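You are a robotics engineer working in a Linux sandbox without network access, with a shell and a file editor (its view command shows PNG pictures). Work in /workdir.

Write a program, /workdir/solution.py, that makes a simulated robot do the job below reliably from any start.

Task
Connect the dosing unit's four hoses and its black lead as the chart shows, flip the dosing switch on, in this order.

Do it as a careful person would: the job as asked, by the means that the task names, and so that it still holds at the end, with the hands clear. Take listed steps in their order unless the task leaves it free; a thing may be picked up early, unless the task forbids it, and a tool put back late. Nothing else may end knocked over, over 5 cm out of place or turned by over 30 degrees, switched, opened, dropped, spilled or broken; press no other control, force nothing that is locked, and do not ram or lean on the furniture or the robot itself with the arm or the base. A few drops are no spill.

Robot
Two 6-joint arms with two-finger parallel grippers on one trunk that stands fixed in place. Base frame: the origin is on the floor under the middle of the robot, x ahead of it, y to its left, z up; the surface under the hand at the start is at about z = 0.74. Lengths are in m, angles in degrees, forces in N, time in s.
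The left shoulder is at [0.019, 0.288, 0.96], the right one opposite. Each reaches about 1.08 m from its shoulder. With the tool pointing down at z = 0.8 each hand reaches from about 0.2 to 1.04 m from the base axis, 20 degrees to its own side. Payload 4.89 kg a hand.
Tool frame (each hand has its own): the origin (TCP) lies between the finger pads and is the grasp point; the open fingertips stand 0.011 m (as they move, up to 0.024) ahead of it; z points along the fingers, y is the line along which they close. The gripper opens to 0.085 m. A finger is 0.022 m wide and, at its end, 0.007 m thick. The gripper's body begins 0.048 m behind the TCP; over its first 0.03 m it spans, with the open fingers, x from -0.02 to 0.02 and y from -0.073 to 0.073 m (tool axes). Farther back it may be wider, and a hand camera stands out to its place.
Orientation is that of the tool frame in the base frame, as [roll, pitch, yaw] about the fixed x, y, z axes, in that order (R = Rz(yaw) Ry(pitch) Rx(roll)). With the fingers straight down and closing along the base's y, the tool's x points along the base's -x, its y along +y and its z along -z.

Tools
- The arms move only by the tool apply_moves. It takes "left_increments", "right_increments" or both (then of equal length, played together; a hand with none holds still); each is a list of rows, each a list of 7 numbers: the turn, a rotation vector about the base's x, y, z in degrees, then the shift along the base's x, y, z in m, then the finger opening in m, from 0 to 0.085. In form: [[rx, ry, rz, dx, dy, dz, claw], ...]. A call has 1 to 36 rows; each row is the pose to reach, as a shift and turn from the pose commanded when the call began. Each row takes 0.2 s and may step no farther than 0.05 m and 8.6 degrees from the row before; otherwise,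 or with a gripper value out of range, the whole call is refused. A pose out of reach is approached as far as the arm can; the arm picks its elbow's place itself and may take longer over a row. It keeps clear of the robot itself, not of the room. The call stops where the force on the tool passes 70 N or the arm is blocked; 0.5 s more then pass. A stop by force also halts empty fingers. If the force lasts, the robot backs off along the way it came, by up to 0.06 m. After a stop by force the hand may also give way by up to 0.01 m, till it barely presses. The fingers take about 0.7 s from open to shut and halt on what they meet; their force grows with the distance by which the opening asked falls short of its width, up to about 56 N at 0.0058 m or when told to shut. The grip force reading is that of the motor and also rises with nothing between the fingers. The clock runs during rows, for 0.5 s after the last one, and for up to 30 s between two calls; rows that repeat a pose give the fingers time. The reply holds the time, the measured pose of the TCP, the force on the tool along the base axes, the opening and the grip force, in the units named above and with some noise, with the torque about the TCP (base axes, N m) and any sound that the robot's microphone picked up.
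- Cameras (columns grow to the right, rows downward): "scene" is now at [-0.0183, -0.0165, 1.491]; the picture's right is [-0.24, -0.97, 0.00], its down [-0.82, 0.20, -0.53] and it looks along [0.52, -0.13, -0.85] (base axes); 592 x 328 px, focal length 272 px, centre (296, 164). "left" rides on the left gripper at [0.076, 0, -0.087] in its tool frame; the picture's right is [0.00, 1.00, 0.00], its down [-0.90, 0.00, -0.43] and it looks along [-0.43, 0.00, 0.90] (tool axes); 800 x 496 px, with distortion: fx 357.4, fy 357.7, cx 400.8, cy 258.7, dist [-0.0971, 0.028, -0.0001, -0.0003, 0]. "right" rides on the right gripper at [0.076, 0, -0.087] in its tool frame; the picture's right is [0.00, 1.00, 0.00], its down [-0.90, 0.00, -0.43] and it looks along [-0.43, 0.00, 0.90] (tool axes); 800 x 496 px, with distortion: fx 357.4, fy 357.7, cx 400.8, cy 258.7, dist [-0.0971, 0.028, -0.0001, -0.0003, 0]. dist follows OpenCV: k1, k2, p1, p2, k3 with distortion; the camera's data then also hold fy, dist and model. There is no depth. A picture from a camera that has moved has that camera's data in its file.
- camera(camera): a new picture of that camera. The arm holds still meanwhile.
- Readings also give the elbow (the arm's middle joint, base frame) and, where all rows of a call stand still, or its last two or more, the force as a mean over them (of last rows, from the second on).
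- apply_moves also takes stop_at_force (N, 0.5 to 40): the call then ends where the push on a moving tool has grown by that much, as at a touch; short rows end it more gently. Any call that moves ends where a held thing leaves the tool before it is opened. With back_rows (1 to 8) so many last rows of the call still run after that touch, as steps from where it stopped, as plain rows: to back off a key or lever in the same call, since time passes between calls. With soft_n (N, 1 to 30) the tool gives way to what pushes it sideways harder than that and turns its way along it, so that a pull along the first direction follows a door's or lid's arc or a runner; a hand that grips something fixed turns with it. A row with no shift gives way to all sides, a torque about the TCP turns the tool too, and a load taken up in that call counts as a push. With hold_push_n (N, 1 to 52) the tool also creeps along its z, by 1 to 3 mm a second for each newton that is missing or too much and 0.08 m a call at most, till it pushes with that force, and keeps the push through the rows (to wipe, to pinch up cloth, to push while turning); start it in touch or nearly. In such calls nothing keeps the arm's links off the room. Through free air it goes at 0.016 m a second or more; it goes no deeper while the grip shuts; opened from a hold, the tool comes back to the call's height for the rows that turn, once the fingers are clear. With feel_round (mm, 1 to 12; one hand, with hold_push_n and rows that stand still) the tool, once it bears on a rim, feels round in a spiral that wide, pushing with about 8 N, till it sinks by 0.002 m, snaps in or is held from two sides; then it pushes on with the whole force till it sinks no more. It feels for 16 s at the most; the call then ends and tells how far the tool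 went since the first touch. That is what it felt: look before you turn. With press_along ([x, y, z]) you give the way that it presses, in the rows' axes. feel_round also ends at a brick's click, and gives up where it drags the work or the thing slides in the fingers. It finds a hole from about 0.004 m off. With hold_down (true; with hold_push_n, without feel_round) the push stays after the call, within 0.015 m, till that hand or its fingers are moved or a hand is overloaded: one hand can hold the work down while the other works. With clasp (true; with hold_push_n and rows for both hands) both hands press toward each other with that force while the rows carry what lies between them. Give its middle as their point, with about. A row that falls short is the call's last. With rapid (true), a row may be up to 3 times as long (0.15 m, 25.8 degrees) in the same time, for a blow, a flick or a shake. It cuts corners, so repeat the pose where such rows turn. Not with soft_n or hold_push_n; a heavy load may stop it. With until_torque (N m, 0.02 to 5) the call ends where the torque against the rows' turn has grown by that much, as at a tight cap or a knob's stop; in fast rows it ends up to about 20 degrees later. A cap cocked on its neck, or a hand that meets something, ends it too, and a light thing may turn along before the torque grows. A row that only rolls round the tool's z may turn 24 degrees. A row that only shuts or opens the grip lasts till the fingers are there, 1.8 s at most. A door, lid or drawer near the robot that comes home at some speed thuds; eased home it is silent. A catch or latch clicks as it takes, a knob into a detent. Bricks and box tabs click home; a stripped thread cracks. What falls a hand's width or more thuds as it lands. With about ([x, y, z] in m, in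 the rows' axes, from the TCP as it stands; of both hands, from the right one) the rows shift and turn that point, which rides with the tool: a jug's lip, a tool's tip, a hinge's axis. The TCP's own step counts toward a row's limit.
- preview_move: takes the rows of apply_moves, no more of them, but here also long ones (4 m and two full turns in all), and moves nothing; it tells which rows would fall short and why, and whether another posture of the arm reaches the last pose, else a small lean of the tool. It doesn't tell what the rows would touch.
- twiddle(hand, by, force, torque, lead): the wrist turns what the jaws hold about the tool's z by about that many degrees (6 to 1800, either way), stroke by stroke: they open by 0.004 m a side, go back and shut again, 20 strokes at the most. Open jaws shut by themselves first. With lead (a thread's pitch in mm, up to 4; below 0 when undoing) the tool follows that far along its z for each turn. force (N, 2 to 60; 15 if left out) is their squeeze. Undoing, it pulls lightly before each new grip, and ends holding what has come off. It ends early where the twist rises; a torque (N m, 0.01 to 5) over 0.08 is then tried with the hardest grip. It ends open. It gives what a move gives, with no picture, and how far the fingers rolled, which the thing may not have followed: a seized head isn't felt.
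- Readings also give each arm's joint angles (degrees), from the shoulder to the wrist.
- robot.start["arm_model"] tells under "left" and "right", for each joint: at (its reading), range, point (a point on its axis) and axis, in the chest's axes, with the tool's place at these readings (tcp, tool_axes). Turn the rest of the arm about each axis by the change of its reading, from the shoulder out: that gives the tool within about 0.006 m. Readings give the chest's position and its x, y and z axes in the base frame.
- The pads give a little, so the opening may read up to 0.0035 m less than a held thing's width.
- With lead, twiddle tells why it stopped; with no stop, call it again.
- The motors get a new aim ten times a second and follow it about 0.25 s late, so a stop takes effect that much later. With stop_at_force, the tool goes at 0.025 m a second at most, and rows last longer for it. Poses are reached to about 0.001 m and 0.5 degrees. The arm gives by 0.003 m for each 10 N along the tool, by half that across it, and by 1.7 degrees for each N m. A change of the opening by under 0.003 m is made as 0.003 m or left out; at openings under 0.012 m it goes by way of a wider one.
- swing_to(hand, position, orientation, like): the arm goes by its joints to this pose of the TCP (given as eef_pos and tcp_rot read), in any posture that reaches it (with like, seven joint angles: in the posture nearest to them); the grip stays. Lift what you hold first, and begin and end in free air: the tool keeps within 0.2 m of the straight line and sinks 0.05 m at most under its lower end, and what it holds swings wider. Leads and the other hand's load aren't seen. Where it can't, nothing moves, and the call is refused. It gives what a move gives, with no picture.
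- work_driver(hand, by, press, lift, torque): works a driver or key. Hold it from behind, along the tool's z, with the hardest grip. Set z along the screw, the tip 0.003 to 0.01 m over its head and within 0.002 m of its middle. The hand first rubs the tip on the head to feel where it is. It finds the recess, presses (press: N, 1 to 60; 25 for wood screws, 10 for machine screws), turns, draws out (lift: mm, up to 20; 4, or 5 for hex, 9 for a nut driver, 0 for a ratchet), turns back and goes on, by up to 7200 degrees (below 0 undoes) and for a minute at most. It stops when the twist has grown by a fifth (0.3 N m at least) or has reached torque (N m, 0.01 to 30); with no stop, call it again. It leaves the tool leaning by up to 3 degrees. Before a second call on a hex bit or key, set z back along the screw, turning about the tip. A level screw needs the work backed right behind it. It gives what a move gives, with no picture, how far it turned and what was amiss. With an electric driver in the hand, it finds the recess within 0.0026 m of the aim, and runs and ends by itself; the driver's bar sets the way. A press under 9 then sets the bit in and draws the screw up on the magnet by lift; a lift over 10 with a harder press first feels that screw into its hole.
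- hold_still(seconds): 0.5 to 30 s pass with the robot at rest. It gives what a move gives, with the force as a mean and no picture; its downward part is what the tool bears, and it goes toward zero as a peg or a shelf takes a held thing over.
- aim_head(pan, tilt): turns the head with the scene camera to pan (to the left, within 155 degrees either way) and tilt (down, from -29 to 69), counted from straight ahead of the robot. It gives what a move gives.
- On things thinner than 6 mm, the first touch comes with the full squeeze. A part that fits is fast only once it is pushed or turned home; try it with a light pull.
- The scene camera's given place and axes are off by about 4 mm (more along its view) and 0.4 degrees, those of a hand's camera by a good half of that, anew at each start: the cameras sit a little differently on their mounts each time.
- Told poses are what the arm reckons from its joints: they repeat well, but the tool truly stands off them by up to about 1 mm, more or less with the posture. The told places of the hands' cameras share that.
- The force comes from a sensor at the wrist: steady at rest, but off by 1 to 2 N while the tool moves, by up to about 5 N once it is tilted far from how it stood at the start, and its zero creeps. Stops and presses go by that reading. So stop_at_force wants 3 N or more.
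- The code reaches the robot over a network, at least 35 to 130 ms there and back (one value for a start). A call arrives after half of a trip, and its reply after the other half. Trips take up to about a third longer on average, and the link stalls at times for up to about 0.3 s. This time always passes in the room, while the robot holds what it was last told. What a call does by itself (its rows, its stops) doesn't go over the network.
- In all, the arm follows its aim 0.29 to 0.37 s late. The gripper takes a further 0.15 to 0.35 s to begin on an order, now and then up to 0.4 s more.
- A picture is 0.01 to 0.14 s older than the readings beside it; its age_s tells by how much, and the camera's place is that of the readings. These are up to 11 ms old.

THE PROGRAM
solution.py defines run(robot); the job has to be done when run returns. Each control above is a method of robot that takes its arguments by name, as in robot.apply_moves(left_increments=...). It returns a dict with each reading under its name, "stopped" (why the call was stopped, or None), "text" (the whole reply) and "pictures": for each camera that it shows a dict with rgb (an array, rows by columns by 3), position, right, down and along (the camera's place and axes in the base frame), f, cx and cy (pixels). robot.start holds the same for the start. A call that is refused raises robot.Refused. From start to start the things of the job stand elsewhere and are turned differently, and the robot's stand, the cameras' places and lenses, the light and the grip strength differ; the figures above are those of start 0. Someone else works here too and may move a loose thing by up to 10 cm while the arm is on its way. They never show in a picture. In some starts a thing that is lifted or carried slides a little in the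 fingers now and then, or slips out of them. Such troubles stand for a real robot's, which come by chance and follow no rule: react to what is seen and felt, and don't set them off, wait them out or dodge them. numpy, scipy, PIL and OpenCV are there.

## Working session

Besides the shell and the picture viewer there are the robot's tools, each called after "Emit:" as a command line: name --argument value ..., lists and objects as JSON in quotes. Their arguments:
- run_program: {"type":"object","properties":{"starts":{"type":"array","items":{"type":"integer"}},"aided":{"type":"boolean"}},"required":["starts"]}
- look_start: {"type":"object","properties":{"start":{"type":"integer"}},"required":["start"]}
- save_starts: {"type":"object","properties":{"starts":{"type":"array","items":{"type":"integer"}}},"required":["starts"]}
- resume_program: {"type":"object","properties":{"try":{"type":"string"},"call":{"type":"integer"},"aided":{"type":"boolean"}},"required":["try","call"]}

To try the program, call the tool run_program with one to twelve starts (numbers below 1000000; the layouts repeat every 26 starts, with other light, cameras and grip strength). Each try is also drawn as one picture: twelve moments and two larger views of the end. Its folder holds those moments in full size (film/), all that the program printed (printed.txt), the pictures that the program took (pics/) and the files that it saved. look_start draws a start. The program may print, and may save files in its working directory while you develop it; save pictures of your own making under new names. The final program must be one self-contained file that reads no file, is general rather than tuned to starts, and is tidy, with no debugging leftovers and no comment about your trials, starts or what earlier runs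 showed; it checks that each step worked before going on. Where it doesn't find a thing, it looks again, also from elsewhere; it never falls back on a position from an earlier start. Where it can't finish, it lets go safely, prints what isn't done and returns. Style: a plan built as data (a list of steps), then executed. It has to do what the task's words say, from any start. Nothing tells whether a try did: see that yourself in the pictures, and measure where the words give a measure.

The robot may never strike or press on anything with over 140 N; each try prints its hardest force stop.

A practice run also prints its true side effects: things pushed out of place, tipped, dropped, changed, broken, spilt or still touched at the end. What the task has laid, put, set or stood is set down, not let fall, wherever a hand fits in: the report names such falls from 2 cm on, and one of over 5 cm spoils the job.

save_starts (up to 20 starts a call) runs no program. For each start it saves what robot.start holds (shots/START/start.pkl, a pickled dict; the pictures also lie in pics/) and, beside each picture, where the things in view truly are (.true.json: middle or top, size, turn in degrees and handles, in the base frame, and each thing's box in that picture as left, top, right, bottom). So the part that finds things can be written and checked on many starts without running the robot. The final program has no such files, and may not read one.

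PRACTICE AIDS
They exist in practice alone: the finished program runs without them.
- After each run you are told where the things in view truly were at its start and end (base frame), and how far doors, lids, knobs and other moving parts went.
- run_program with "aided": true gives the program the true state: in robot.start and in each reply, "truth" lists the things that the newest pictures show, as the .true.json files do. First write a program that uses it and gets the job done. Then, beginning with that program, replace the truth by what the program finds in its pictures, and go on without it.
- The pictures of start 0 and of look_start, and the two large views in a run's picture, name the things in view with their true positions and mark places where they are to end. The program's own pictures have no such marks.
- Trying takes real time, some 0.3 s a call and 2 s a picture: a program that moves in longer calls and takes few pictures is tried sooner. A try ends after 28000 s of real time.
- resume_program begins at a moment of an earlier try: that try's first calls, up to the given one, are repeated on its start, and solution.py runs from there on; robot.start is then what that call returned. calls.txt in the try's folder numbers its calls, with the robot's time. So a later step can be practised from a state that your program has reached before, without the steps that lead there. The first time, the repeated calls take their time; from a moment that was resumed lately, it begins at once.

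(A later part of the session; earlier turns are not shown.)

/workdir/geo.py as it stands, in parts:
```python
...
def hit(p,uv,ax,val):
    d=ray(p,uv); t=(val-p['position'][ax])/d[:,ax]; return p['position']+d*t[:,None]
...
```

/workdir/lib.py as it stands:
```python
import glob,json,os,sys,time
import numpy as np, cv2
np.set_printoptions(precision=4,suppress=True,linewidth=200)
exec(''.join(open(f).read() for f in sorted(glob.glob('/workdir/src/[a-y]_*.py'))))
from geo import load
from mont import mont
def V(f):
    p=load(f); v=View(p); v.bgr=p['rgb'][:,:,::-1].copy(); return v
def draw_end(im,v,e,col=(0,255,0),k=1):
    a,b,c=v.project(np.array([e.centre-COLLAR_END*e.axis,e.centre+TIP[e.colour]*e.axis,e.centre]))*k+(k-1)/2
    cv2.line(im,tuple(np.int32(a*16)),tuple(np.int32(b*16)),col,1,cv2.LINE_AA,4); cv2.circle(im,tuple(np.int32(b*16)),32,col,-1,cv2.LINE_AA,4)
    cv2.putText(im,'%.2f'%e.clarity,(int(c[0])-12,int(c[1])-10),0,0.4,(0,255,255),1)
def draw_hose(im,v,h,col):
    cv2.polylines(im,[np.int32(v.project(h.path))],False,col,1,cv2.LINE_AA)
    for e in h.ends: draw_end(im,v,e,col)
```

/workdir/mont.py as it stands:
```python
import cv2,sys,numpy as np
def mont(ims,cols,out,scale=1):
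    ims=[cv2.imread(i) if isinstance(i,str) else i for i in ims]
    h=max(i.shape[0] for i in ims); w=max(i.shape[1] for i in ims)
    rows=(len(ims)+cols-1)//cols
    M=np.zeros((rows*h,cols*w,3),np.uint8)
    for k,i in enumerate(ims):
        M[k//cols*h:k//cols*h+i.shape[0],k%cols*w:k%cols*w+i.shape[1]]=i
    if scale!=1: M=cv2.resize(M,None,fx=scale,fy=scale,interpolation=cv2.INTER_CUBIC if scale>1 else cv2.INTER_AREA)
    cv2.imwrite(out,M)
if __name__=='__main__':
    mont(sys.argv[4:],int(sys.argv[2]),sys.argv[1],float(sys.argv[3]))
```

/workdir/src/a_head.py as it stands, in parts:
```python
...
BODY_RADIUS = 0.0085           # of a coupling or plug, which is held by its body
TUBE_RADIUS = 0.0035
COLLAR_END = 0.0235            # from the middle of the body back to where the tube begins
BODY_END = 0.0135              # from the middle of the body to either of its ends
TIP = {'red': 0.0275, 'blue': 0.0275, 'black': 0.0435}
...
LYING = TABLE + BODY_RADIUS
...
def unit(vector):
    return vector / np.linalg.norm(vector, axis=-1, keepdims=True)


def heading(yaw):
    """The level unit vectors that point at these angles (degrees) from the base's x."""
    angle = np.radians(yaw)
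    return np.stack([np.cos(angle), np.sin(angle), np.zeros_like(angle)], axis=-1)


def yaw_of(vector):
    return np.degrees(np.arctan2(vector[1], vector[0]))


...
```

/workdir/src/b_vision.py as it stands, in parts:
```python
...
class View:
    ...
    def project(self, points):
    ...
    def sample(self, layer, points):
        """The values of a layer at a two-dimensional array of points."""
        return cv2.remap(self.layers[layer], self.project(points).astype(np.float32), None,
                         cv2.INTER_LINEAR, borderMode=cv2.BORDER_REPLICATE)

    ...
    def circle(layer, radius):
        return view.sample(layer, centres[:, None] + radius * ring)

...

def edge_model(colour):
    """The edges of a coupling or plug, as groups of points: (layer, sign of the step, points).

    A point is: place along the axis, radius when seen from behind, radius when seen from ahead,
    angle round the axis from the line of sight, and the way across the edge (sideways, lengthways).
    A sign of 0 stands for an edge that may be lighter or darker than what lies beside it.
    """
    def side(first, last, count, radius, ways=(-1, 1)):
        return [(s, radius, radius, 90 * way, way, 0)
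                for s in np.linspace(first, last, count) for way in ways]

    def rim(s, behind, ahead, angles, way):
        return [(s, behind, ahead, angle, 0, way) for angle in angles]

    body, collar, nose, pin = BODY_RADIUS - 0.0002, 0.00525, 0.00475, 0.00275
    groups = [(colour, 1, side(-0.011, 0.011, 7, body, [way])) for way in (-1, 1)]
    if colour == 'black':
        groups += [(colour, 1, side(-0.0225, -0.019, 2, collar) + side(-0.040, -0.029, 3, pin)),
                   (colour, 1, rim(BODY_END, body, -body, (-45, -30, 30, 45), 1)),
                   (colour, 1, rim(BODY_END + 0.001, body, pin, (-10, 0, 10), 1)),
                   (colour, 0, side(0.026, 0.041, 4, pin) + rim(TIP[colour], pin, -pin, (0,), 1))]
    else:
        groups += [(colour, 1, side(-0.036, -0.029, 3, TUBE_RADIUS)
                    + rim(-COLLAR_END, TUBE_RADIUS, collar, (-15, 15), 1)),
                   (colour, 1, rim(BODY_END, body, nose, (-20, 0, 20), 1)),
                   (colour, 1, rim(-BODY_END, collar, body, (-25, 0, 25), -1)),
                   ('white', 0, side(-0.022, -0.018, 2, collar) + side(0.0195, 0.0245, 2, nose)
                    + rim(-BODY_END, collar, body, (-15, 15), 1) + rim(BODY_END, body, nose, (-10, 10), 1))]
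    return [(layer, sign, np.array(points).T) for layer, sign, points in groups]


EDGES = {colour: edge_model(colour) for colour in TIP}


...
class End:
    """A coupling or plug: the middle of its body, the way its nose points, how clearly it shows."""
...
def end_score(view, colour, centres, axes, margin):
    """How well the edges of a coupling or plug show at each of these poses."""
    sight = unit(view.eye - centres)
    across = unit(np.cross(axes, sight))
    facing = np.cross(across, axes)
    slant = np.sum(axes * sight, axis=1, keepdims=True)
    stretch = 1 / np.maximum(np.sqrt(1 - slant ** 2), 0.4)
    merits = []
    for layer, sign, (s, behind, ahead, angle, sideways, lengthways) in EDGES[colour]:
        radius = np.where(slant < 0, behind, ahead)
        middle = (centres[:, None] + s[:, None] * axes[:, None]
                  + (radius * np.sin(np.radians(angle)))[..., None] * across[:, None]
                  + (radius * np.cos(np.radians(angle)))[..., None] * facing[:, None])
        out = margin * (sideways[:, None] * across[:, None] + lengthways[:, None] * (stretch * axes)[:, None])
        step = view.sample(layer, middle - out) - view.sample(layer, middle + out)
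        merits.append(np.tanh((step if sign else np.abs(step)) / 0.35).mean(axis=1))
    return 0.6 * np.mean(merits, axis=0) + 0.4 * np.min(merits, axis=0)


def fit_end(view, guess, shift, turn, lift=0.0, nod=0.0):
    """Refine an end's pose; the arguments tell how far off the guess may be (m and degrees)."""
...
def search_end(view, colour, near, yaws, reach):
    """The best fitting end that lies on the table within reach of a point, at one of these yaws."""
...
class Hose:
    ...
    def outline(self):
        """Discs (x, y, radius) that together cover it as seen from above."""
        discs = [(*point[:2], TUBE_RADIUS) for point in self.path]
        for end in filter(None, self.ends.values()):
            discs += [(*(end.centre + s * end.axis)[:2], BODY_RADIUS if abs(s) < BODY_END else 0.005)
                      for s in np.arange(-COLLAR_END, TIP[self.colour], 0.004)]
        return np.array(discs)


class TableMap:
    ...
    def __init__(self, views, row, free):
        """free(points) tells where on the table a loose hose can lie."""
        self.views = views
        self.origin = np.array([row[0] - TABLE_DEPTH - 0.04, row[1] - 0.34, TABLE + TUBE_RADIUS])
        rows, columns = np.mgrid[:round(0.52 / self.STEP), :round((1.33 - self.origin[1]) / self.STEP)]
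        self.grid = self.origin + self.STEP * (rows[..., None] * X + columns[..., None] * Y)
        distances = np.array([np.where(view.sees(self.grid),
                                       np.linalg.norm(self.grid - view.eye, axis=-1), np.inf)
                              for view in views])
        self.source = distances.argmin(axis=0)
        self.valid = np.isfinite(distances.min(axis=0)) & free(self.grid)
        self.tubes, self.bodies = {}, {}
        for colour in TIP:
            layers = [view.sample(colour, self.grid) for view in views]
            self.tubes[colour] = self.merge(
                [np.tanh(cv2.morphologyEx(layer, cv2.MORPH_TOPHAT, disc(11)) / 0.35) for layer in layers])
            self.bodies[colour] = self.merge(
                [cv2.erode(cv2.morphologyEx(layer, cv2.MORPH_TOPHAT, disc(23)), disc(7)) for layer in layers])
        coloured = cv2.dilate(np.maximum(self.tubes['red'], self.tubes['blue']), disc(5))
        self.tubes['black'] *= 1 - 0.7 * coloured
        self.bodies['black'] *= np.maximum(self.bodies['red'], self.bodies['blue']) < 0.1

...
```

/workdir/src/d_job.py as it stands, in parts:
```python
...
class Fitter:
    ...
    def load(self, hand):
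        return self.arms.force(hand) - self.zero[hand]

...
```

View /workdir/v/a.png

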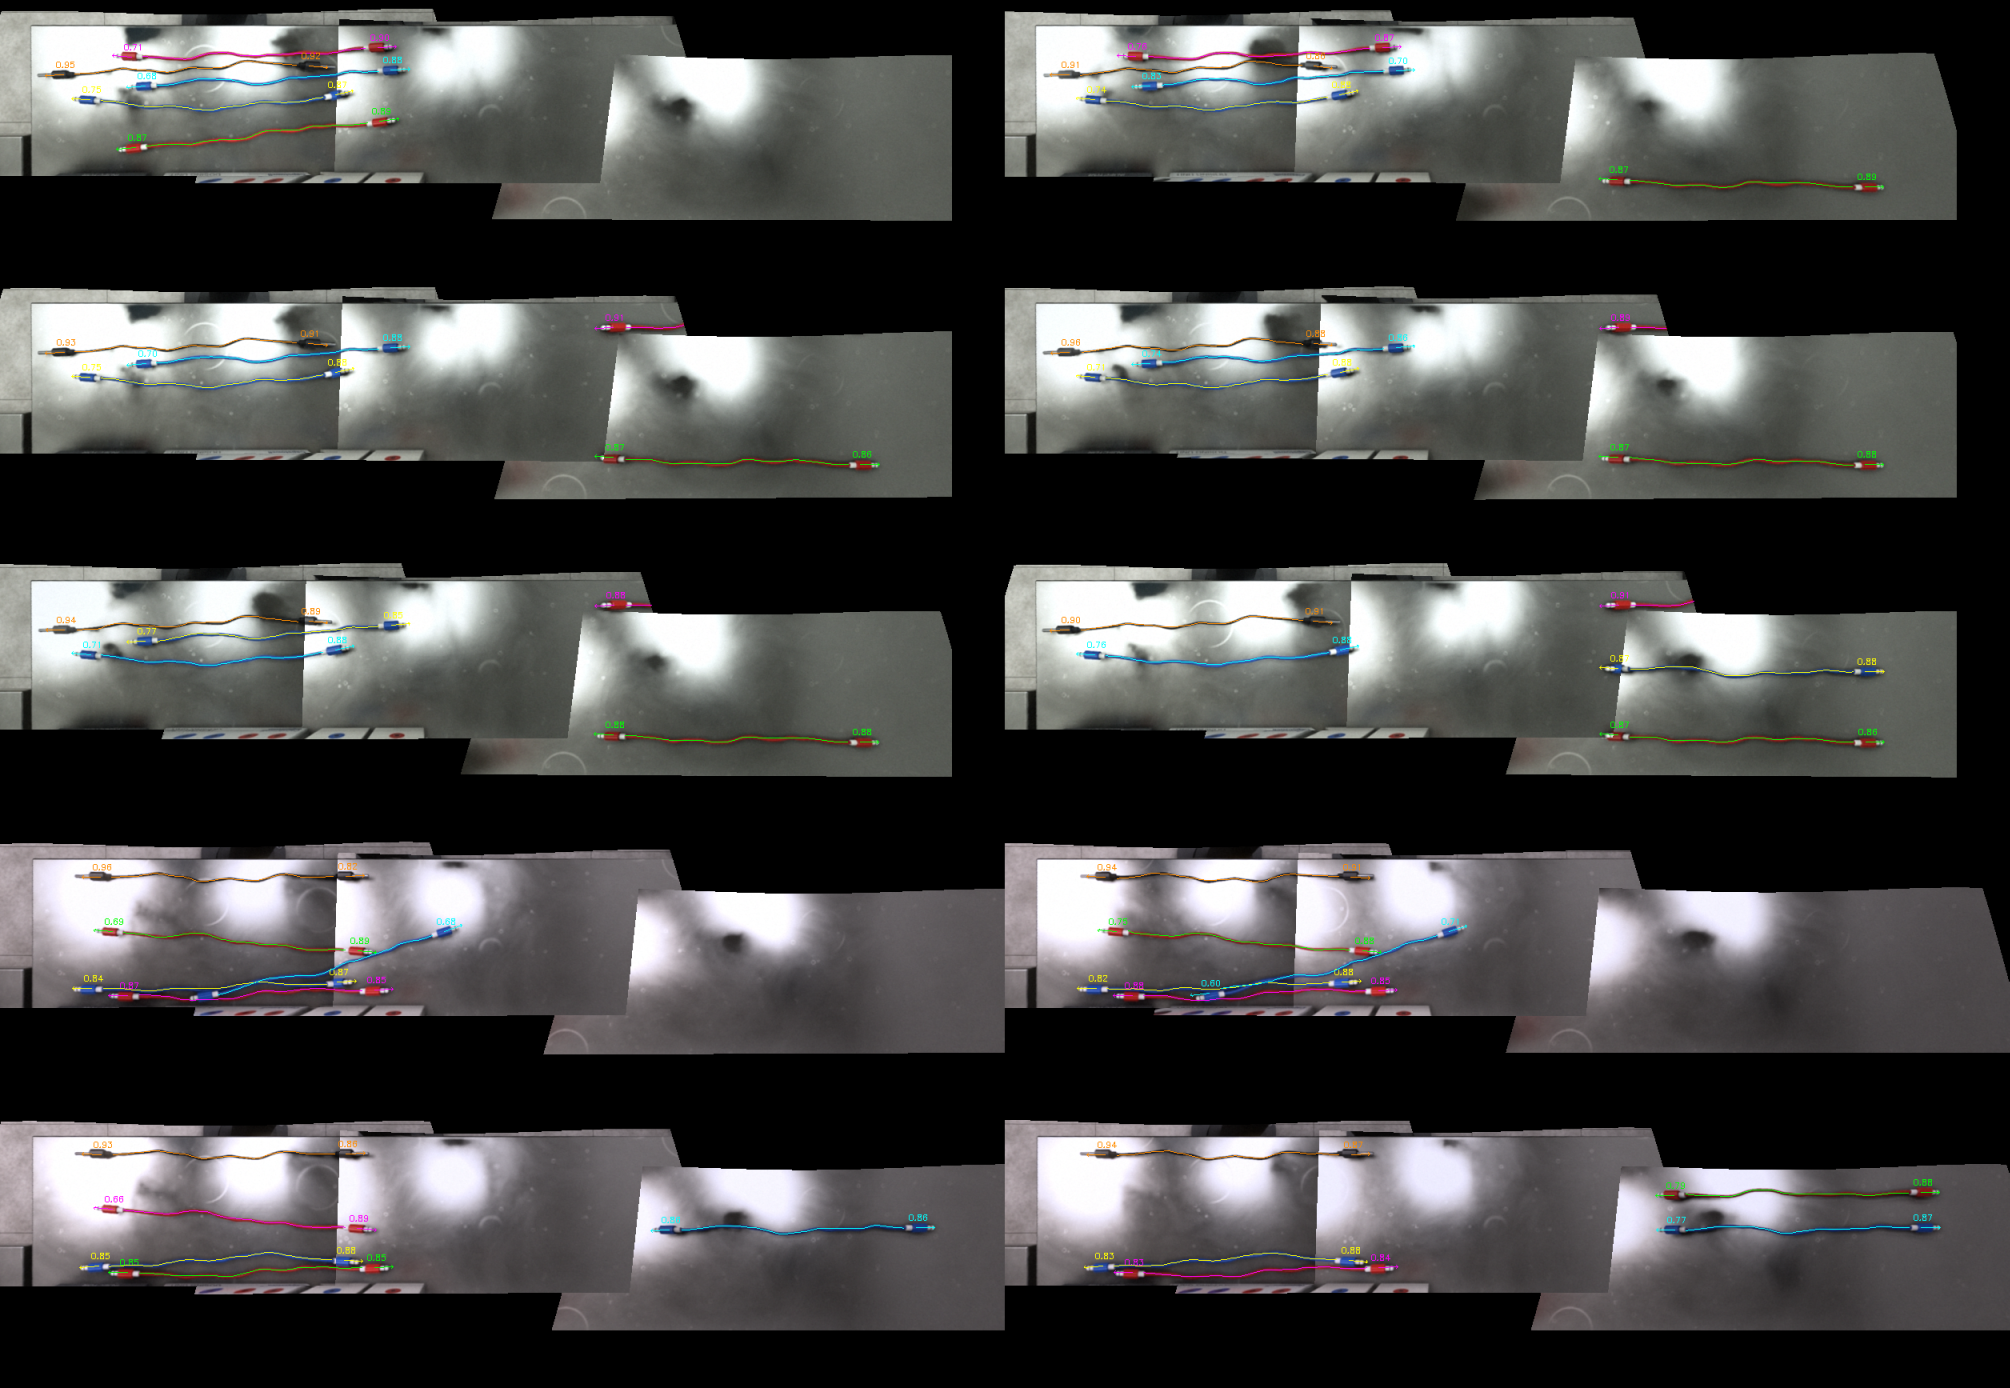

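```bash
cd /workdir && ls runs/024_start7/pics/*.png | xargs -n1 basename | tr '\n' ' '; echo; ls runs/024_start15/pics/*.png | xargs -n1 basename | tr '\n' ' '; echo; sed -n 105,115p runs/024_start7/calls.txt | cut -c1-150
```

```text
000_left.png 000_right.png 000_scene.png 002_left.png 003_right.png 005_left.png 006_right.png 009_left.png 011_left.png 014_left.png 017_left.png 028_left.png 030_left.png 033_left.png 036_left.png 047_left.png 050_left.png 052_left.png 055_left.png 057_left.png 060_left.png 062_left.png 065_left.png 067_left.png 070_left.png 081_left.png 083_left.png 086_left.png 088_left.png 091_left.png 093_left.png 096_left.png 098_left.png 100_left.png 103_left.png 113_left.png 116_left.png 118_left.png 120_left.png 123_left.png 125_left.png 127_left.png 130_left.png 132_left.png 134_left.png 137_left.png 139_left.png 141_left.png 143_left.png 146_left.png 148_left.png 150_left.png 152_left.png 155_left.png 157_left.png 164_left.png 166_left.png 168_left.png 171_left.png 173_left.png 175_left.png 177_left.png 179_left.png 182_left.png 184_left.png 191_left.png 193_left.png 195_left.png 197_left.png 199_left.png 202_left.png 204_left.png 206_left.png 208_left.png 211_left.png 217_left.png 219_left.png 221_left.png 224_left.png 226_left.png 228_left.png 230_left.png 232_left.png 234_left.png 237_left.png 
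000_left.png 000_right.png 000_scene.png 002_left.png 003_right.png 005_left.png 006_right.png 009_left.png 011_left.png 014_left.png 017_left.png 019_left.png 022_left.png 025_left.png 036_left.png 038_left.png 041_left.png 044_left.png 055_left.png 057_left.png 060_left.png 063_left.png 065_left.png 068_left.png 070_left.png 073_left.png 080_left.png 082_left.png 085_left.png 088_left.png 095_left.png 097_left.png 099_left.png 102_left.png 106_left.png 109_left.png 111_left.png 114_left.png 
105 251.8 s apply_moves
106 251.9 s camera
107 255.6 s apply_moves
108 255.6 s camera
109 263.9 s apply_moves
110 263.9 s camera
111 268.5 s apply_moves
112 268.5 s camera
113 272.2 s apply_moves
114 272.2 s camera
115 276.5 s apply_moves
```

```bash
cd /workdir && sed -n 1,50p runs/024_start7/log.txt | cut -c1-170; head -20 runs/024_start7/calls.txt
```

```text
#1 t1.5 rt1 l [0.5189, 0.2119, 1.1789] [-180.0, 0.0, 180.0] F[0.2, 0.0, 0.0] w0.0851 r [0.4913, -0.2698, 1.1599] [180.0, 0.1, 180.0] F[-0.1, 0.0, -0.1] w0.0851
#2 camera left
#3 camera right
#4 t4.1 rt3 l [0.3995, 0.1199, 1.0305] [-179.9, 22.0, 179.8] F[-0.8, -0.9, 0.0] w0.0851 r [0.3996, -0.22, 1.0305] [179.9, 21.7, 179.8] F[0.1, 0.3, 0.6] w0.0851
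#5 camera left
#6 camera right
pack detergent pack OUT [-0.0021 -0.001   0.    ] 0.6075224876403809
pack rinse aid pack OUT [-0.0019 -0.      0.    ] 0.6142473220825195
row [ 0.5033 -0.1145  0.7845] {'left': array([ 0.0017, -0.0005,  0.0011]), 'right': array([-0.0007,  0.0009,  0.0024])}
#7 t7.6 rt6 l [0.4297, -0.0509, 1.0294] [179.8, -12.0, -179.8] F[0.9, -0.1, 0.5] w0.0851 r [0.3998, -0.5003, 1.0295] [179.9, 0.4, -179.6] F[0.0, 0.3, -0.1] w0.0851
#8 camera left
#9 t11.3 rt9 l [0.4435, 0.3997, 1.0302] [179.8, -12.0, -179.8] F[0.6, -0.1, 0.1] w0.0851 r [0.401, -0.5, 1.0295] [-179.8, -0.1, 179.9] F[-0.1, 0.4, 0.0] w0.0851
#10 camera left
#11 t15.7 rt12 l [0.5131, 0.9637, 1.0296] [-179.7, -12.1, 179.7] F[0.7, -0.3, 0.1] w0.0851 r [0.4001, -0.4997, 1.0305] [-179.8, -0.1, 179.9] F[-0.1, 0.1, -0.3] w0.0851
#12 camera left
map 1 [('red', [([0.454, -0.201], -83), ([0.406, 0.258], 98)]), ('red', [([0.285, -0.208], -93), ([0.268, 0.254], 93)]), ('blue', [([0.365, -0.286], -94), ([0.356, 0.174]
option red [0.4089 0.2347 0.7435] cover 0.0 [0.0, np.float64(0.1), np.float64(0.13), np.float64(0.16)]
option red [0.2692 0.2302 0.7435] cover 0.0 [0.0, np.float64(0.1), np.float64(0.13), np.float64(0.16)]
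option blue [0.3603 0.151  0.7435] cover 0.0 [0.0, np.float64(0.1), np.float64(0.13), np.float64(0.16)]
option blue [0.3118 0.2551 0.7435] cover 0.0 [0.0, np.float64(0.1), np.float64(0.13), np.float64(0.16)]
option black [0.3005 0.101  0.7435] cover 0.0 [np.float64(0.17), np.float64(0.26), np.float64(0.3), np.float64(0.36)]
#13 t26.2 rt21 l [0.4053, 0.257, 0.8245] [179.9, 0.3, -82.0] F[0.1, -0.5, 0.5] w0.0304
#14 camera left
pinch red behind 0.000 tilt 0 cost 0.00 [0.4122 0.2604 0.7485] [0.0066 0.0025 0.    ] clarity 0.92
#15 t27.6 rt23 l [0.4128, 0.2607, 0.7872] [179.8, -0.2, -82.0] F[-0.2, -0.3, 0.5] w0.0253
#16 t29.4 rt24 l [0.4118, 0.2607, 0.764] [-179.6, 0.2, -82.0] F[0.6, -0.3, 0.1] w0.0253
down left [-0.0004  0.0003 -0.0005]
#17 t30.9 rt25 l [0.4118, 0.2606, 0.7649] [-179.6, 0.1, -81.5] F[0.0, 0.3, 2.4] w0.0167
#18 t38.8 rt38 l [0.5324, 1.1604, 0.7946] [179.6, 0.0, -90.3] F[0.5, -0.9, -0.2] w0.0167
#19 t39.8 rt40 l [0.5314, 1.16, 0.7765] [-179.8, 0.0, -89.8] F[0.7, -0.1, 0.4] w0.0167
#20 t41.3 rt42 l [0.5325, 1.1608, 0.7655] [-179.8, 0.0, -90.3] F[0.1, -0.3, 0.1] w0.0167
#21 t42.5 rt43 l [0.5324, 1.1608, 0.7657] [-179.8, 0.0, -90.3] F[0.2, -0.3, 0.4] w0.03
#22 t47.2 rt45 l [0.5135, 0.8801, 1.0298] [179.9, -12.0, -179.7] F[0.6, 0.5, 0.5] w0.03 r [0.3997, -0.4997, 1.0303] [-179.7, -0.2, 179.9] F[0.0, 0.6, 0.0] w0.0851
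#23 camera left
#24 t51.5 rt48 l [0.4427, 0.3155, 1.0303] [179.9, -12.1, 179.7] F[1.0, 0.0, 0.2] w0.03 r [0.3996, -0.4998, 1.0296] [179.9, 0.4, 179.9] F[0.2, 0.2, -0.2] w0.0851
#25 camera left
#26 t55.3 rt50 l [0.429, -0.1346, 1.0301] [-179.9, -11.6, -179.8] F[0.7, 0.5, 0.2] w0.03 r [0.4006, -0.5002, 1.0301] [179.9, -0.1, -179.6] F[0.2, 0.2, 0.2] w0.0851
#27 camera left
map 2 [('red', [([0.515, 0.694], -91), ([0.528, 1.159], 90)]), ('red', [([0.284, -0.209], -93), ([0.268, 0.254], 93)]), ('blue', [([0.365, -0.286], -94), ([0.356, 0.174],
option red [0.269  0.2309 0.7435] cover 0.0 [np.float64(0.0), np.float64(0.1), np.float64(0.13), np.float64(0.16)]
option blue [0.36   0.1506 0.7435] cover 0.0 [np.float64(0.0), np.float64(0.1), np.float64(0.13), np.float64(0.16)]
option blue [0.3115 0.2565 0.7435] cover 0.0 [np.float64(0.0), np.float64(0.1), np.float64(0.13), np.float64(0.16)]
option black [0.3005 0.1021 0.7435] cover 0.0 [np.float64(0.15), np.float64(0.22), np.float64(0.31), np.float64(0.34)]
#28 t64.3 rt59 l [0.2684, 0.2505, 0.8261] [179.8, 11.9, -86.9] F[0.3, 0.1, 0.9] w0.03
#29 camera left
pinch red behind 0.000 tilt 12 cost 0.00 [0.2742 0.255  0.7485] [0.0066 0.0006 0.    ] clarity 0.86
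#30 t65.6 rt61 l [0.2741, 0.2495, 0.7881] [179.9, 11.9, -87.4] F[-0.1, -0.3, 1.4] w0.0249
#31 t67.5 rt62 l [0.2751, 0.25, 0.7667] [-179.7, 11.8, -87.8] F[0.1, -0.5, 0.9] w0.0249
down left [ 0.0007 -0.0001  0.0004]
#32 t68.9 rt63 l [0.275, 0.25, 0.7668] [-179.7, 11.8, -87.8] F[0.3, -0.2, 1.1] w0.0167
1 1.5 s apply_moves
2 1.5 s camera
3 1.6 s camera
4 4.1 s apply_moves
5 4.2 s camera
6 4.4 s camera
7 7.6 s apply_moves
8 7.7 s camera
9 11.3 s apply_moves
10 11.4 s camera
11 15.7 s apply_moves
12 15.7 s camera
13 26.2 s apply_moves
14 26.2 s camera
15 27.6 s apply_moves
16 29.4 s apply_moves
17 30.9 s apply_moves
18 38.8 s apply_moves
19 39.8 s apply_moves
20 41.3 s apply_moves
```

```bash
cd /workdir && cat > pic.py <<'EOF'
import glob,sys,os
def pics(run):
    d='/workdir/runs/'+run
    calls=[int(l.split()[0]) for l in open(d+'/calls.txt') if 'camera' in l]
    fs=[f for f in sorted(glob.glob(d+'/pics/*.png'),key=lambda f:int(os.path.basename(f).split('_')[0])) if not os.path.basename(f).startswith('000')]
    return dict(zip(calls[::-1],fs[::-1]))
if __name__=='__main__':
    p=pics(sys.argv[1]); print(*[p[int(n)] for n in sys.argv[2:]])
EOF
python3 mont.py v/a.png 2 1 $(python3 pic.py 024_start7 110 83) $(python3 pic.py 024_start15 50 92); python3 pic.py 024_start7 110 83 130; python3 pic.py 024_start15 50 92 82
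```

```text
/workdir/runs/024_start7/pics/134_left.png /workdir/runs/024_start7/pics/103_left.png /workdir/runs/024_start7/pics/157_left.png
/workdir/runs/024_start15/pics/063_left.png /workdir/runs/024_start15/pics/114_left.png /workdir/runs/024_start15/pics/102_left.png
```

View /workdir/v/a.png

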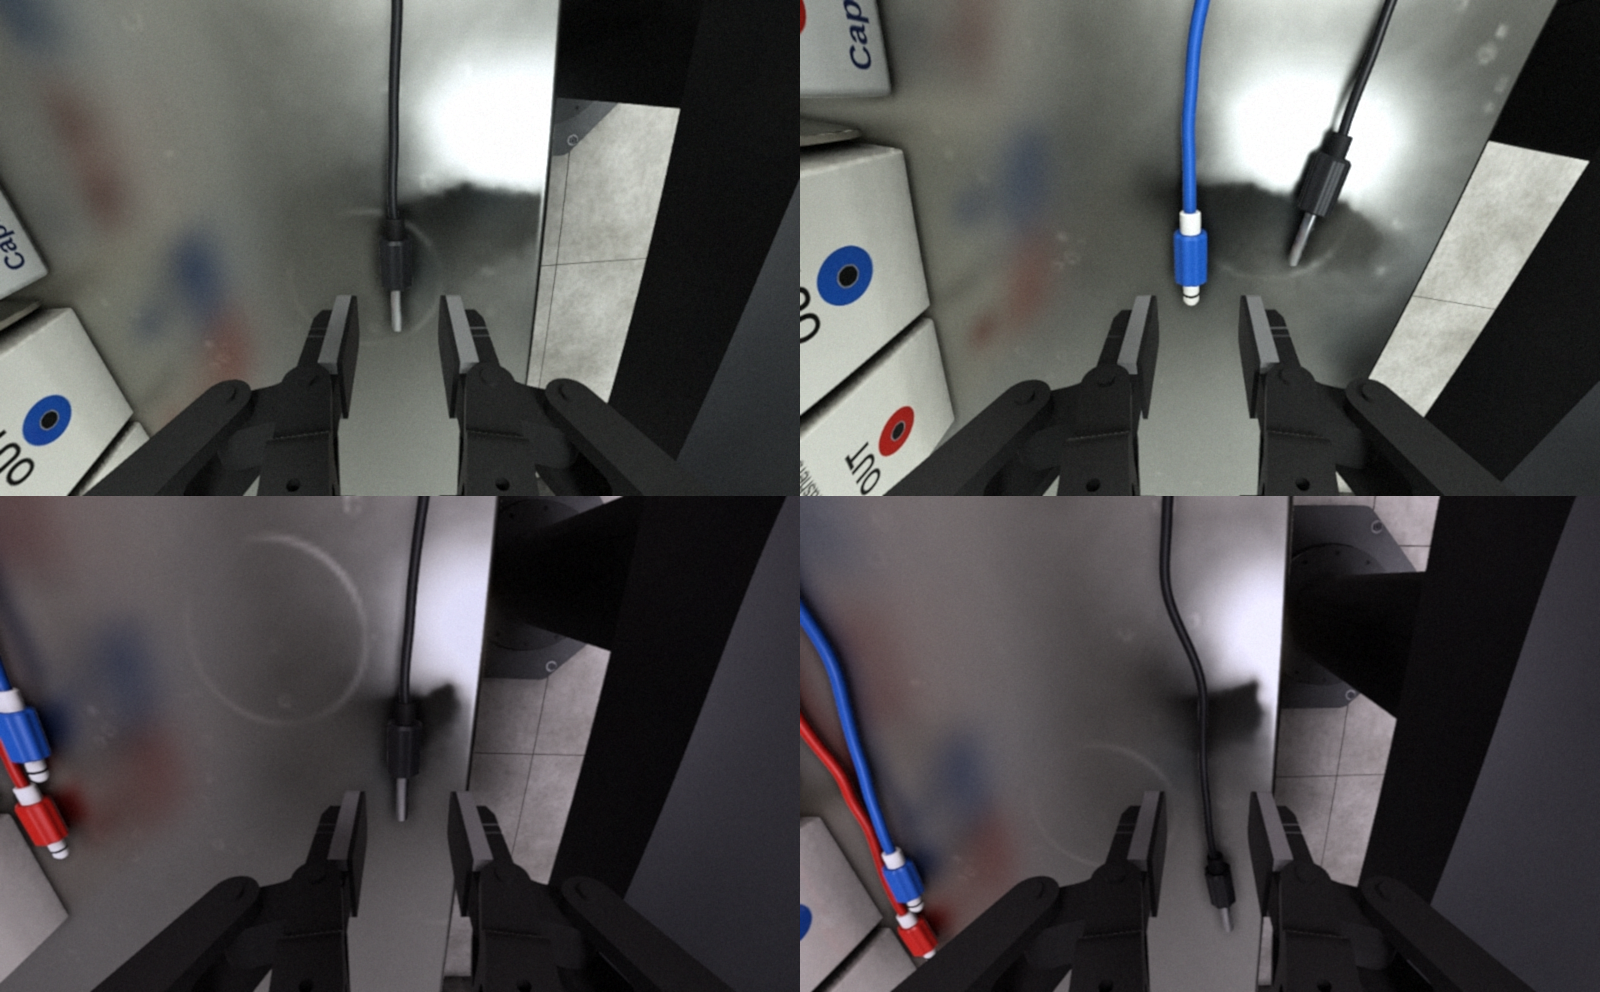

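```bash
cd /workdir && cat > t8.py <<'EOF'
from lib import *
from pic import pics
def shifted(v,sh):
    r,d,a=v.axes
    ty=r; tx=-0.90*d-0.43*a; tz=-0.43*d+0.90*a
    v.eye=v.eye+np.array(sh)@np.array([tx,ty,tz]); return v
def overlay(v,e,k=5,w=40,h=70):
    im=cv2.resize(cv2.convertScaleAbs(v.bgr,alpha=1.8),None,fx=k,fy=k,interpolation=cv2.INTER_CUBIC)
    p=v.project(e.centre)*k
    sight=unit(v.eye-e.centre); across=unit(np.cross(e.axis,sight)); facing=np.cross(across,e.axis)
    raw=im.copy()
    for layer,sign,(s,behind,ahead,angle,sw,lw) in EDGES[e.colour]:
        rad=behind if e.axis@sight<0 else ahead
        P=e.centre+s[:,None]*e.axis+(rad*np.sin(np.radians(angle)))[:,None]*across+(rad*np.cos(np.radians(angle)))[:,None]*facing
        for q in v.project(P)*k+(k-1)/2: cv2.circle(im,tuple(np.int32(q)),2,(0,255,0) if sign else (0,255,255),-1)
    x,y=np.int32(p); pad=600
    f=lambda a: cv2.copyMakeBorder(a,pad,pad,pad,pad,0)[y+pad-h*k:y+pad+h*k,x+pad-w*k:x+pad+w*k]
    return f(raw),f(im)
if __name__=='__main__':
  ims=[]
  for run,n,c,yaw,sh in [('024_start7',110,(0.3035,0.1255),88,(0.0017,-0.0005,0.0011)),('024_start15',50,(0.2615,0.0945),90,(0,0,0))]:
    v=shifted(V(pics(run)[n]),sh)
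    from geo import hit,load
    p=load(pics(run)[n]); p['position']=v.eye
    uv={'024_start7':[(397,328),(395,219)],'024_start15':[(402,324),(404,207)]}[run]
    P=hit(p,uv,2,LYING); ax=unit(P[0]-P[1]); print(P,np.linalg.norm(P[0]-P[1]),yaw_of(ax))
    e=End('black',P[0]-0.0435*ax,ax)
    e2=fit_end(v,e,0.001,2); print(e.centre,e2.centre,e2.clarity)
    ims+=overlay(v,e)
  cv2.imwrite('v/a.png',np.hstack(ims))
EOF
python3 t8.py
```

```text
[[0.3096 0.1695 0.7485]
 [0.3054 0.1057 0.7485]] 0.06390023242565604 86.17792152269878
[0.3067 0.1261 0.7485] [0.3059 0.126  0.7485] 0.3857104480266571
[[0.2604 0.1375 0.7485]
 [0.2611 0.0704 0.7485]] 0.06712952306391423 90.59276056857954
[0.2609 0.094  0.7485] [0.2617 0.093  0.7485] 0.25831130146980286
```

View /workdir/v/a.png

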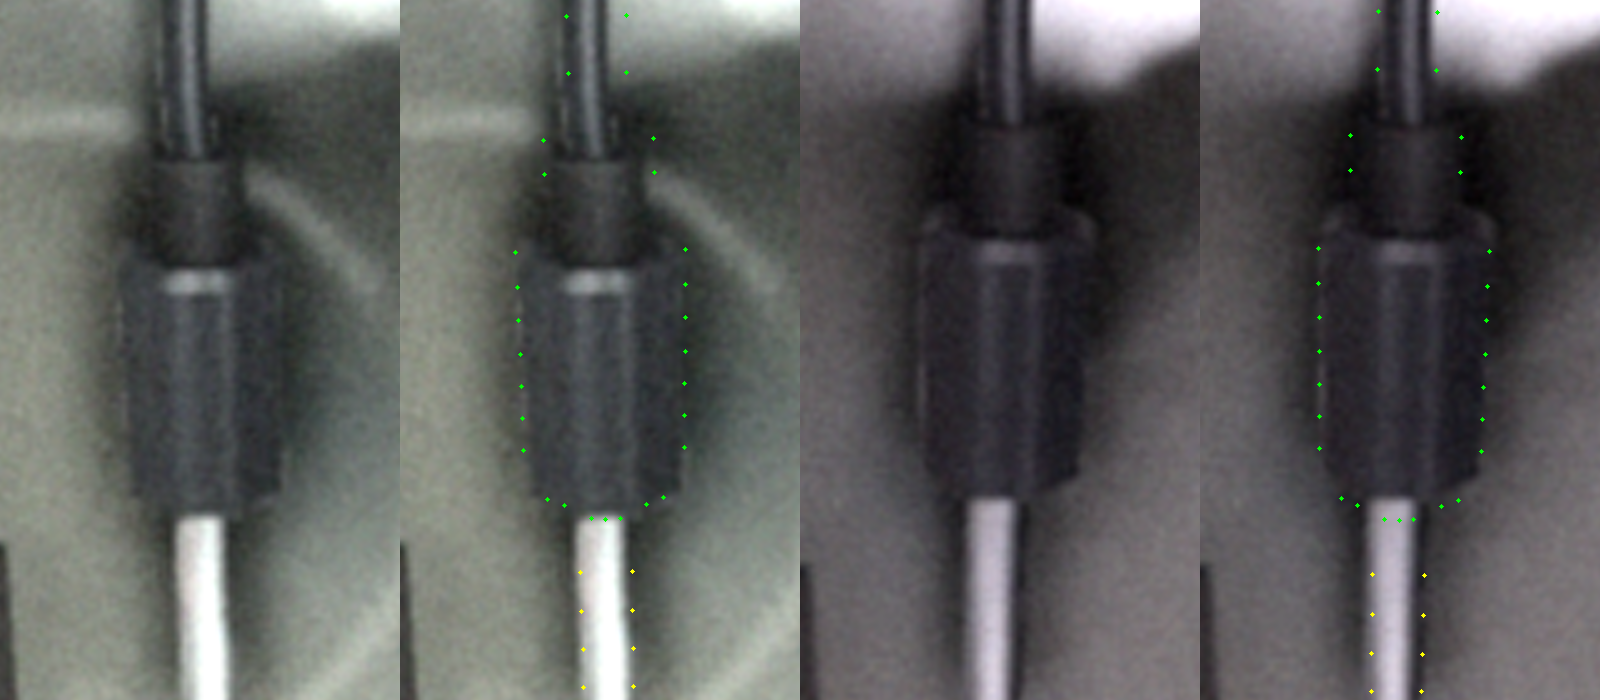

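```bash
cd /workdir && head -40 t6.py; echo ------; head -40 t7.py; echo -----; head -30 t4.py; ls runs | tr '\n' ' '
```

```text
from lib import *
R='runs/015_start7/pics/'
ims=[]
for f,P in [('185_right',(0.495,-0.205,0.784)),('182_left',(0.495,0.047,0.784)),('166_left',(0.49,0.047,0.784)),('167_right',(0.49,-0.205,0.784))]:
    v=V(R+f+'.png'); x,y=np.int32(v.project(np.array(P))); print(x,y)
    im=cv2.copyMakeBorder(v.bgr,60,60,60,60,0)[y+10:y+110,x+10:x+110]
    ims.append(cv2.resize(im,None,fx=4,fy=4,interpolation=cv2.INTER_CUBIC))
cv2.imwrite('v/a.png',np.hstack(ims))
------
import json,glob,numpy as np
for s in range(26):
    T={}
    for f in glob.glob(f'shots/{s}/pics/*.true.json'):
        th=json.load(open(f))['things']
        if len(th)>len(T): T=th
    sw=[t for t in T if t['name']=='dosing switch'][0]['pivot']; fx=sw[0]-0.061; y=sw[1]
    out=[]
    for t in T:
        if 'corners' in t and ('hose' in t['name'] or 'lead' in t['name']):
            c=sorted(t['corners'][:2],key=lambda p:p[1])
            out.append((fx-c[1][0],'%s R(%.2f,%.2f) L(%.2f,%.3f)'%(t['name'][:3],c[0][1]-y,fx-c[0][0],c[1][1]-y,fx-c[1][0])))
    print(s,'%.3f %.2f'%(fx,y),' | '.join(o for _,o in sorted(out)))
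-----
from t3 import *
A=[];B=[];O=[]
for s in range(26):
    st=pickle.load(open(f'shots/{s}/start.pkl','rb')); out=[]
    for h in('left','right'):
        v=View(st['pictures'][h]); R=Rotation.from_euler('xyz',st[h+'_tcp_rot'],degrees=True).as_matrix()
        mt=R.T@(v.eye-st[h+'_eef_pos']), v.axes@R
        off,q,_=cal([v],mt); T=json.load(open(f'shots/{s}/pics/000_{h}.true.json'))
        T=T if isinstance(T,list) else T['things']
        a=[];b=[];e0=v.eye.copy()
        for t in T:
            if 'coupling' in t['name'] and v.sees(np.array(t['centre'])) and v.project(np.array(t['centre']))[1]>25:
                c=t['name'].split()[0]
                for L,eye in((a,e0),(b,e0+R@off)):
                    v.eye=eye; e=search_end(v,c,np.array(t['centre']),np.arange(0,360,12),0.009)
                    if e.clarity>0.6: L.append(e.centre+0.002*e.axis-t['centre'])
        if q>0.3: O.append(off)
        if a and b and q>0.3: A.append(np.mean(a,0)); B.append(np.mean(b,0))
        out.append('%s off %s %.2f'%(np.round(mt[0]*1e3,1),np.round(off*1e3,1),q))
    if s<8: print(s,' '.join(out))
print(len(A),np.mean(A,0),np.std(A,0),np.mean(B,0),np.std(B,0)); print(len(O),np.mean(O,0),np.std(O,0))
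002_start1 004_start0 005_start0 006_start0 007_start0 008_start0 009_start0 010_start26 010_start27 010_start28 010_start29 010_start30 010_start31 010_start32 010_start33 010_start34 010_start35 010_start36 010_start37 011_start0 011_start7 012_start7 013_start0 014_start7 015_start7 016_start7 017_start7 018_start7 019_start7 020_start7 021_start7 022_start7 023_start7 024_start15 024_start7 
```

```bash
cd /workdir && python3 - <<'EOF'
import re
p='src/b_vision.py'; s=open(p).read()
old=s[s.index('def edge_model'):s.index('EDGES = ')]
new='''def edge_model(colour):
    """The edges of a coupling or plug, as groups of points: (layer, sign of the step, halo, points).

    A point is: place along the axis, radius when seen from behind, radius when seen from ahead,
    angle round the axis from the line of sight, and the way across the edge (sideways, lengthways).
    A sign of 0 stands for an edge that may be lighter or darker than what lies beside it.
    The halo is a strip outside the edge that is passed over, since the thing's shadow lies there.
    """
    def side(first, last, count, radius, ways=(-1, 1)):
        return [(s, radius, radius, 90 * way, way, 0)
                for s in np.linspace(first, last, count) for way in ways]

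    def rim(s, behind, ahead, angles, way):
        return [(s, behind, ahead, angle, 0, way) for angle in angles]

    body, collar, nose, pin = BODY_RADIUS - 0.0002, 0.00525, 0.00475, 0.00275
    tube, halo = TUBE_RADIUS[colour], 0.003 * (colour == 'black')
    groups = [(colour, 1, halo, side(-0.011, 0.011, 7, body, [way])) for way in (-1, 1)]
    if colour == 'black':
        groups += [(colour, 1, halo, side(-0.0225, -0.019, 2, collar) + side(-0.040, -0.029, 3, tube)),
                   (colour, 1, halo, rim(BODY_END, body, -body, (-60, -45, 45, 60), 1)),
                   (colour, 1, 0, rim(BODY_END + 0.001, body, pin, (-8, 0, 8), 1)),
                   (colour, 0, 0, side(0.022, 0.041, 5, pin) + rim(TIP[colour], pin, -pin, (0,), 1))]
    else:
        groups += [(colour, 1, 0, side(-0.036, -0.029, 3, tube) + rim(-COLLAR_END, tube, collar, (-15, 15), 1)),
                   (colour, 1, 0, rim(BODY_END, body, nose, (-20, 0, 20), 1)),
                   (colour, 1, 0, rim(-BODY_END, collar, body, (-25, 0, 25), -1)),
                   ('white', 0, 0, side(-0.022, -0.018, 2, collar) + side(0.0195, 0.0245, 2, nose)
                    + rim(-BODY_END, collar, body, (-15, 15), 1) + rim(BODY_END, body, nose, (-10, 10), 1))]
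    return [(*group, np.array(points).T) for *group, points in groups]


'''
s=s.replace(old,new)
s=s.replace('''    for layer, sign, (s, behind''','''    for layer, sign, halo, (s, behind''')
s=s.replace('''        out = margin * (sideways[:, None] * across[:, None] + lengthways[:, None] * (stretch * axes)[:, None])
        step = view.sample(layer, middle - out) - view.sample(layer, middle + out)''','''        out = sideways[:, None] * across[:, None] + lengthways[:, None] * (stretch * axes)[:, None]
        step = view.sample(layer, middle - margin * out) - view.sample(layer, middle + (margin + halo) * out)''')
s=s.replace("discs = [(*point[:2], TUBE_RADIUS) for","discs = [(*point[:2], TUBE_RADIUS[self.colour]) for")
s=s.replace("TABLE + TUBE_RADIUS])","TABLE + 0.003])")
open(p,'w').write(s)
p='src/a_head.py'; s=open(p).read()
s=s.replace("TUBE_RADIUS = 0.0035\n","TUBE_RADIUS = {'red': 0.0035, 'blue': 0.0035, 'black': 0.0025}\n")
open(p,'w').write(s)
EOF
sed -i 's/for layer,sign,(s,behind/for layer,sign,halo,(s,behind/' t8.py
cat > t9.py <<'EOF'
from t8 import *
ims=[]
S7=(0.0017,-0.0005,0.0011)
for run,n,c,yaw,sh in [('024_start7',110,(0.3026,0.1244),88,S7),('024_start7',83,(0.3026,0.1244),88,S7),('024_start7',130,(0.3026,0.1244),88,S7),('024_start15',50,(0.2615,0.0965),90,(0,0,0)),('024_start15',58,(0.2615,0.0965),90,(0,0,0)),('024_start15',70,(0.2615,0.0965),90,(0,0,0))]:
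    v=shifted(V(pics(run)[n]),sh)
    e=search_end(v,'black',np.array([*c,LYING]),yaw+np.arange(-24,25,6),0.015)
    print(run,n,e.centre,yaw_of(e.axis),e.clarity)
    ims.append(overlay(v,e,4,35,85)[1])
cv2.imwrite('v/a.png',np.hstack(ims))
EOF
python3 t9.py
```

```text
024_start7 110 [0.3072 0.1266 0.7485] 86.96524649108932 0.7342545986175537
024_start7 83 [0.307  0.1317 0.7485] 97.1706002916649 0.46275630593299866
024_start7 130 [0.3066 0.1249 0.7485] 87.07315430559721 0.9159961938858032
024_start15 50 [0.2607 0.0926 0.7485] 89.43719735186353 0.7680606842041016
024_start15 58 [0.2609 0.0925 0.7485] 89.95680887667346 0.9298737645149231
024_start15 70 [0.2522 0.0907 0.7485] 103.48018278793089 0.9055991172790527
```

View /workdir/v/a.png

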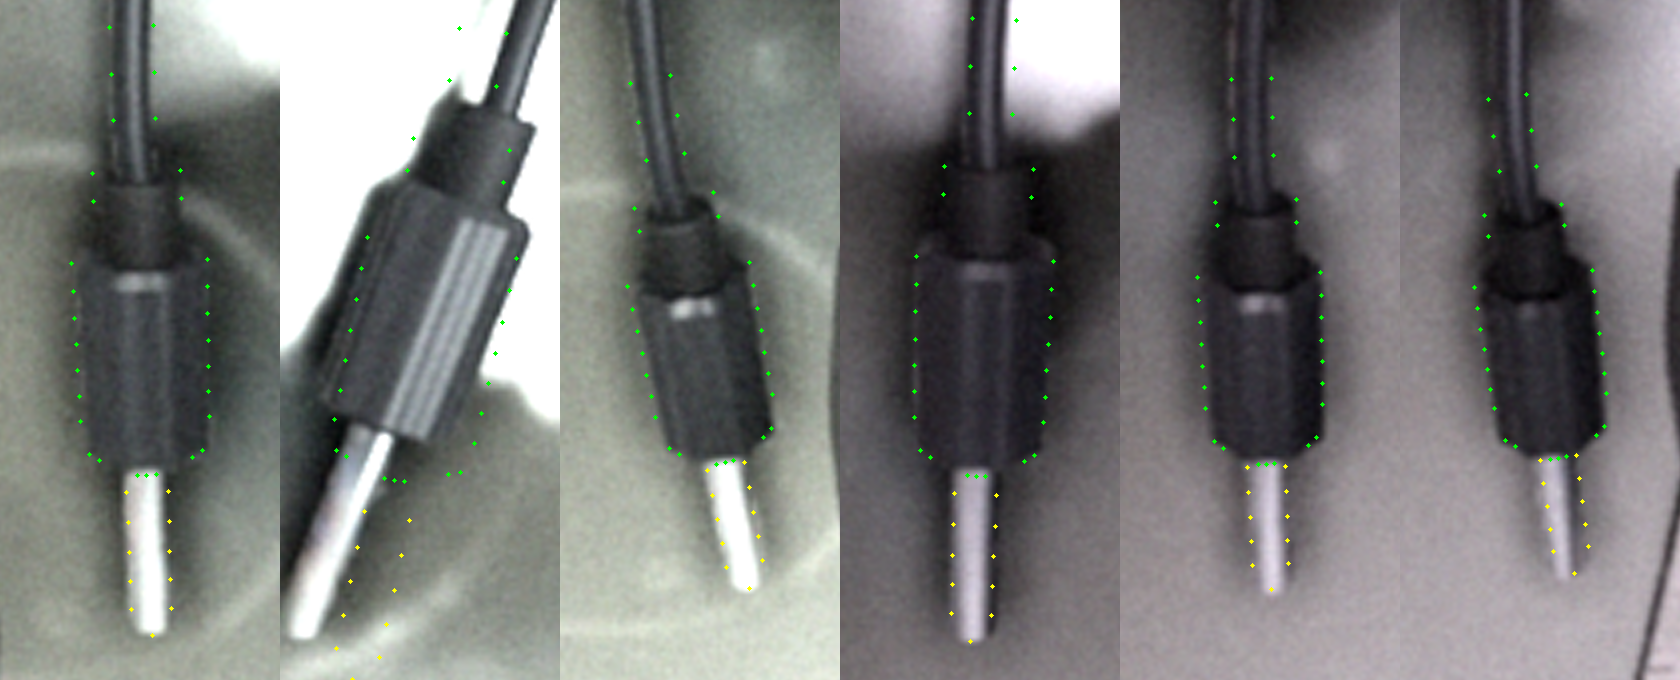

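```bash
cd /workdir && cat > t9.py <<'EOF'
from t8 import *
S7=(0.0017,-0.0005,0.0011)
v=shifted(V(pics('024_start7')[83]),S7)
e=fit_end(v,End('black',np.array([0.3066,0.1249,LYING]),heading(87.)),0.001,2); print(e.centre,yaw_of(e.axis),e.clarity)
for m in (0.003,0.002,0.0011): print(m,end_score(v,'black',e.centre[None],e.axis[None],m))
import lib
for k in range(6):
    keep=EDGES['black']; EDGES['black']=[keep[k]]; print(k,[end_score(v,'black',e.centre[None],e.axis[None],m)[0].round(2) for m in (0.003,0.002,0.0011)]); EDGES['black']=keep
cv2.imwrite('v/a.png',np.hstack(overlay(v,e,4,45,85)))
EOF
python3 t9.py
```

```text
[0.3076 0.1281 0.7485] 87.40174792212291 0.31259748339653015
0.003 [0.4391]
0.002 [0.3696]
0.0011 [0.3126]
0 [np.float32(0.77), np.float32(0.94), np.float32(0.9)]
1 [np.float32(0.97), np.float32(0.99), np.float32(0.97)]
2 [np.float32(1.0), np.float32(1.0), np.float32(0.99)]
3 [np.float32(-0.06), np.float32(-0.24), np.float32(-0.3)]
4 [np.float32(0.98), np.float32(0.99), np.float32(0.85)]
5 [np.float32(0.99), np.float32(0.99), np.float32(0.91)]
```

```bash
cd /workdir && python3 - <<'EOF'
p='src/b_vision.py'; s=open(p).read()
s=s.replace('''        groups += [(colour, 1, halo, side(-0.0225, -0.019, 2, collar) + side(-0.040, -0.029, 3, tube)),
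                   (colour, 1, halo, rim(BODY_END, body, -body, (-60, -45, 45, 60), 1)),
''','''        groups += [(colour, 1, halo, side(-0.0225, -0.019, 2, collar) + side(-0.040, -0.029, 3, tube)
                    + rim(BODY_END, body, -body, (-60, -45, 45, 60), 1)),
''')
open(p,'w').write(s)
EOF
cat > t9.py <<'EOF'
from t8 import *
ims=[]
S7=(0.0017,-0.0005,0.0011)
for run,n,c,yaw,sh in [('024_start7',110,(0.3026,0.1244),88,S7),('024_start7',83,(0.3026,0.1244),88,S7),('024_start7',130,(0.3026,0.1244),88,S7),('024_start15',50,(0.2615,0.0965),90,(0,0,0)),('024_start15',58,(0.2615,0.0965),90,(0,0,0)),('024_start15',70,(0.2615,0.0965),90,(0,0,0))]:
    v=shifted(V(pics(run)[n]),sh)
    e=search_end(v,'black',np.array([*c,LYING]),yaw+np.arange(-24,25,6),0.015)
    print(run,n,e.centre,yaw_of(e.axis),e.clarity)
EOF
python3 t9.py; ls runs/010_start26 runs/010_start26/pics; sed -n 1,40p t2.py
```

```text
024_start7 110 [0.3068 0.1257 0.7485] 86.91776336324811 0.7926936745643616
024_start7 83 [0.3078 0.1279 0.7485] 87.50346788298344 0.7706236839294434
024_start7 130 [0.3066 0.125  0.7485] 87.02913778001425 0.9202578067779541
024_start15 50 [0.2607 0.0927 0.7485] 89.40734544840214 0.773349940776825
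024_start15 58 [0.2609 0.0927 0.7485] 89.84423825866342 0.9292706251144409
024_start15 70 [0.2522 0.0907 0.7485] 103.5323523174216 0.9019776582717896
runs/010_start26:
calls.txt
film
film.png
pics
printed.txt
solution.py
truth.json

runs/010_start26/pics:
000_left.json
000_left.png
000_right.json
000_right.png
000_scene.json
000_scene.png
003_left.json
003_left.png
004_right.json
004_right.png
008_left.json
008_left.png
011_left.json
011_left.png
014_left.json
014_left.png
from lib import *
ims=[]
for s in (27,30,34,35,36,37):
    d=f'runs/010_start{s}'; T=json.load(open(d+'/truth.json')); sw=[t['pivot'] for t in T if 'pivot' in t][0]
    L=sorted(glob.glob(d+'/pics/*_left.png')); top=V(L[2]); row=np.array(sw)-[0.061,0,0]
    m=TableMap([top],row,lambda P:((P[...,0]<row[0]-0.008)|(P[...,1]>row[1]+0.47))&(P[...,0]>row[0]-0.30)&(P[...,1]>row[1]-0.285))
    im=top.bgr.copy(); m.CLEAR_END['black']=0.5
    for e in m.ends('black'): draw_end(im,top,e)
    ims.append(im[:310])
mont(ims,2,'v/a.png')
```

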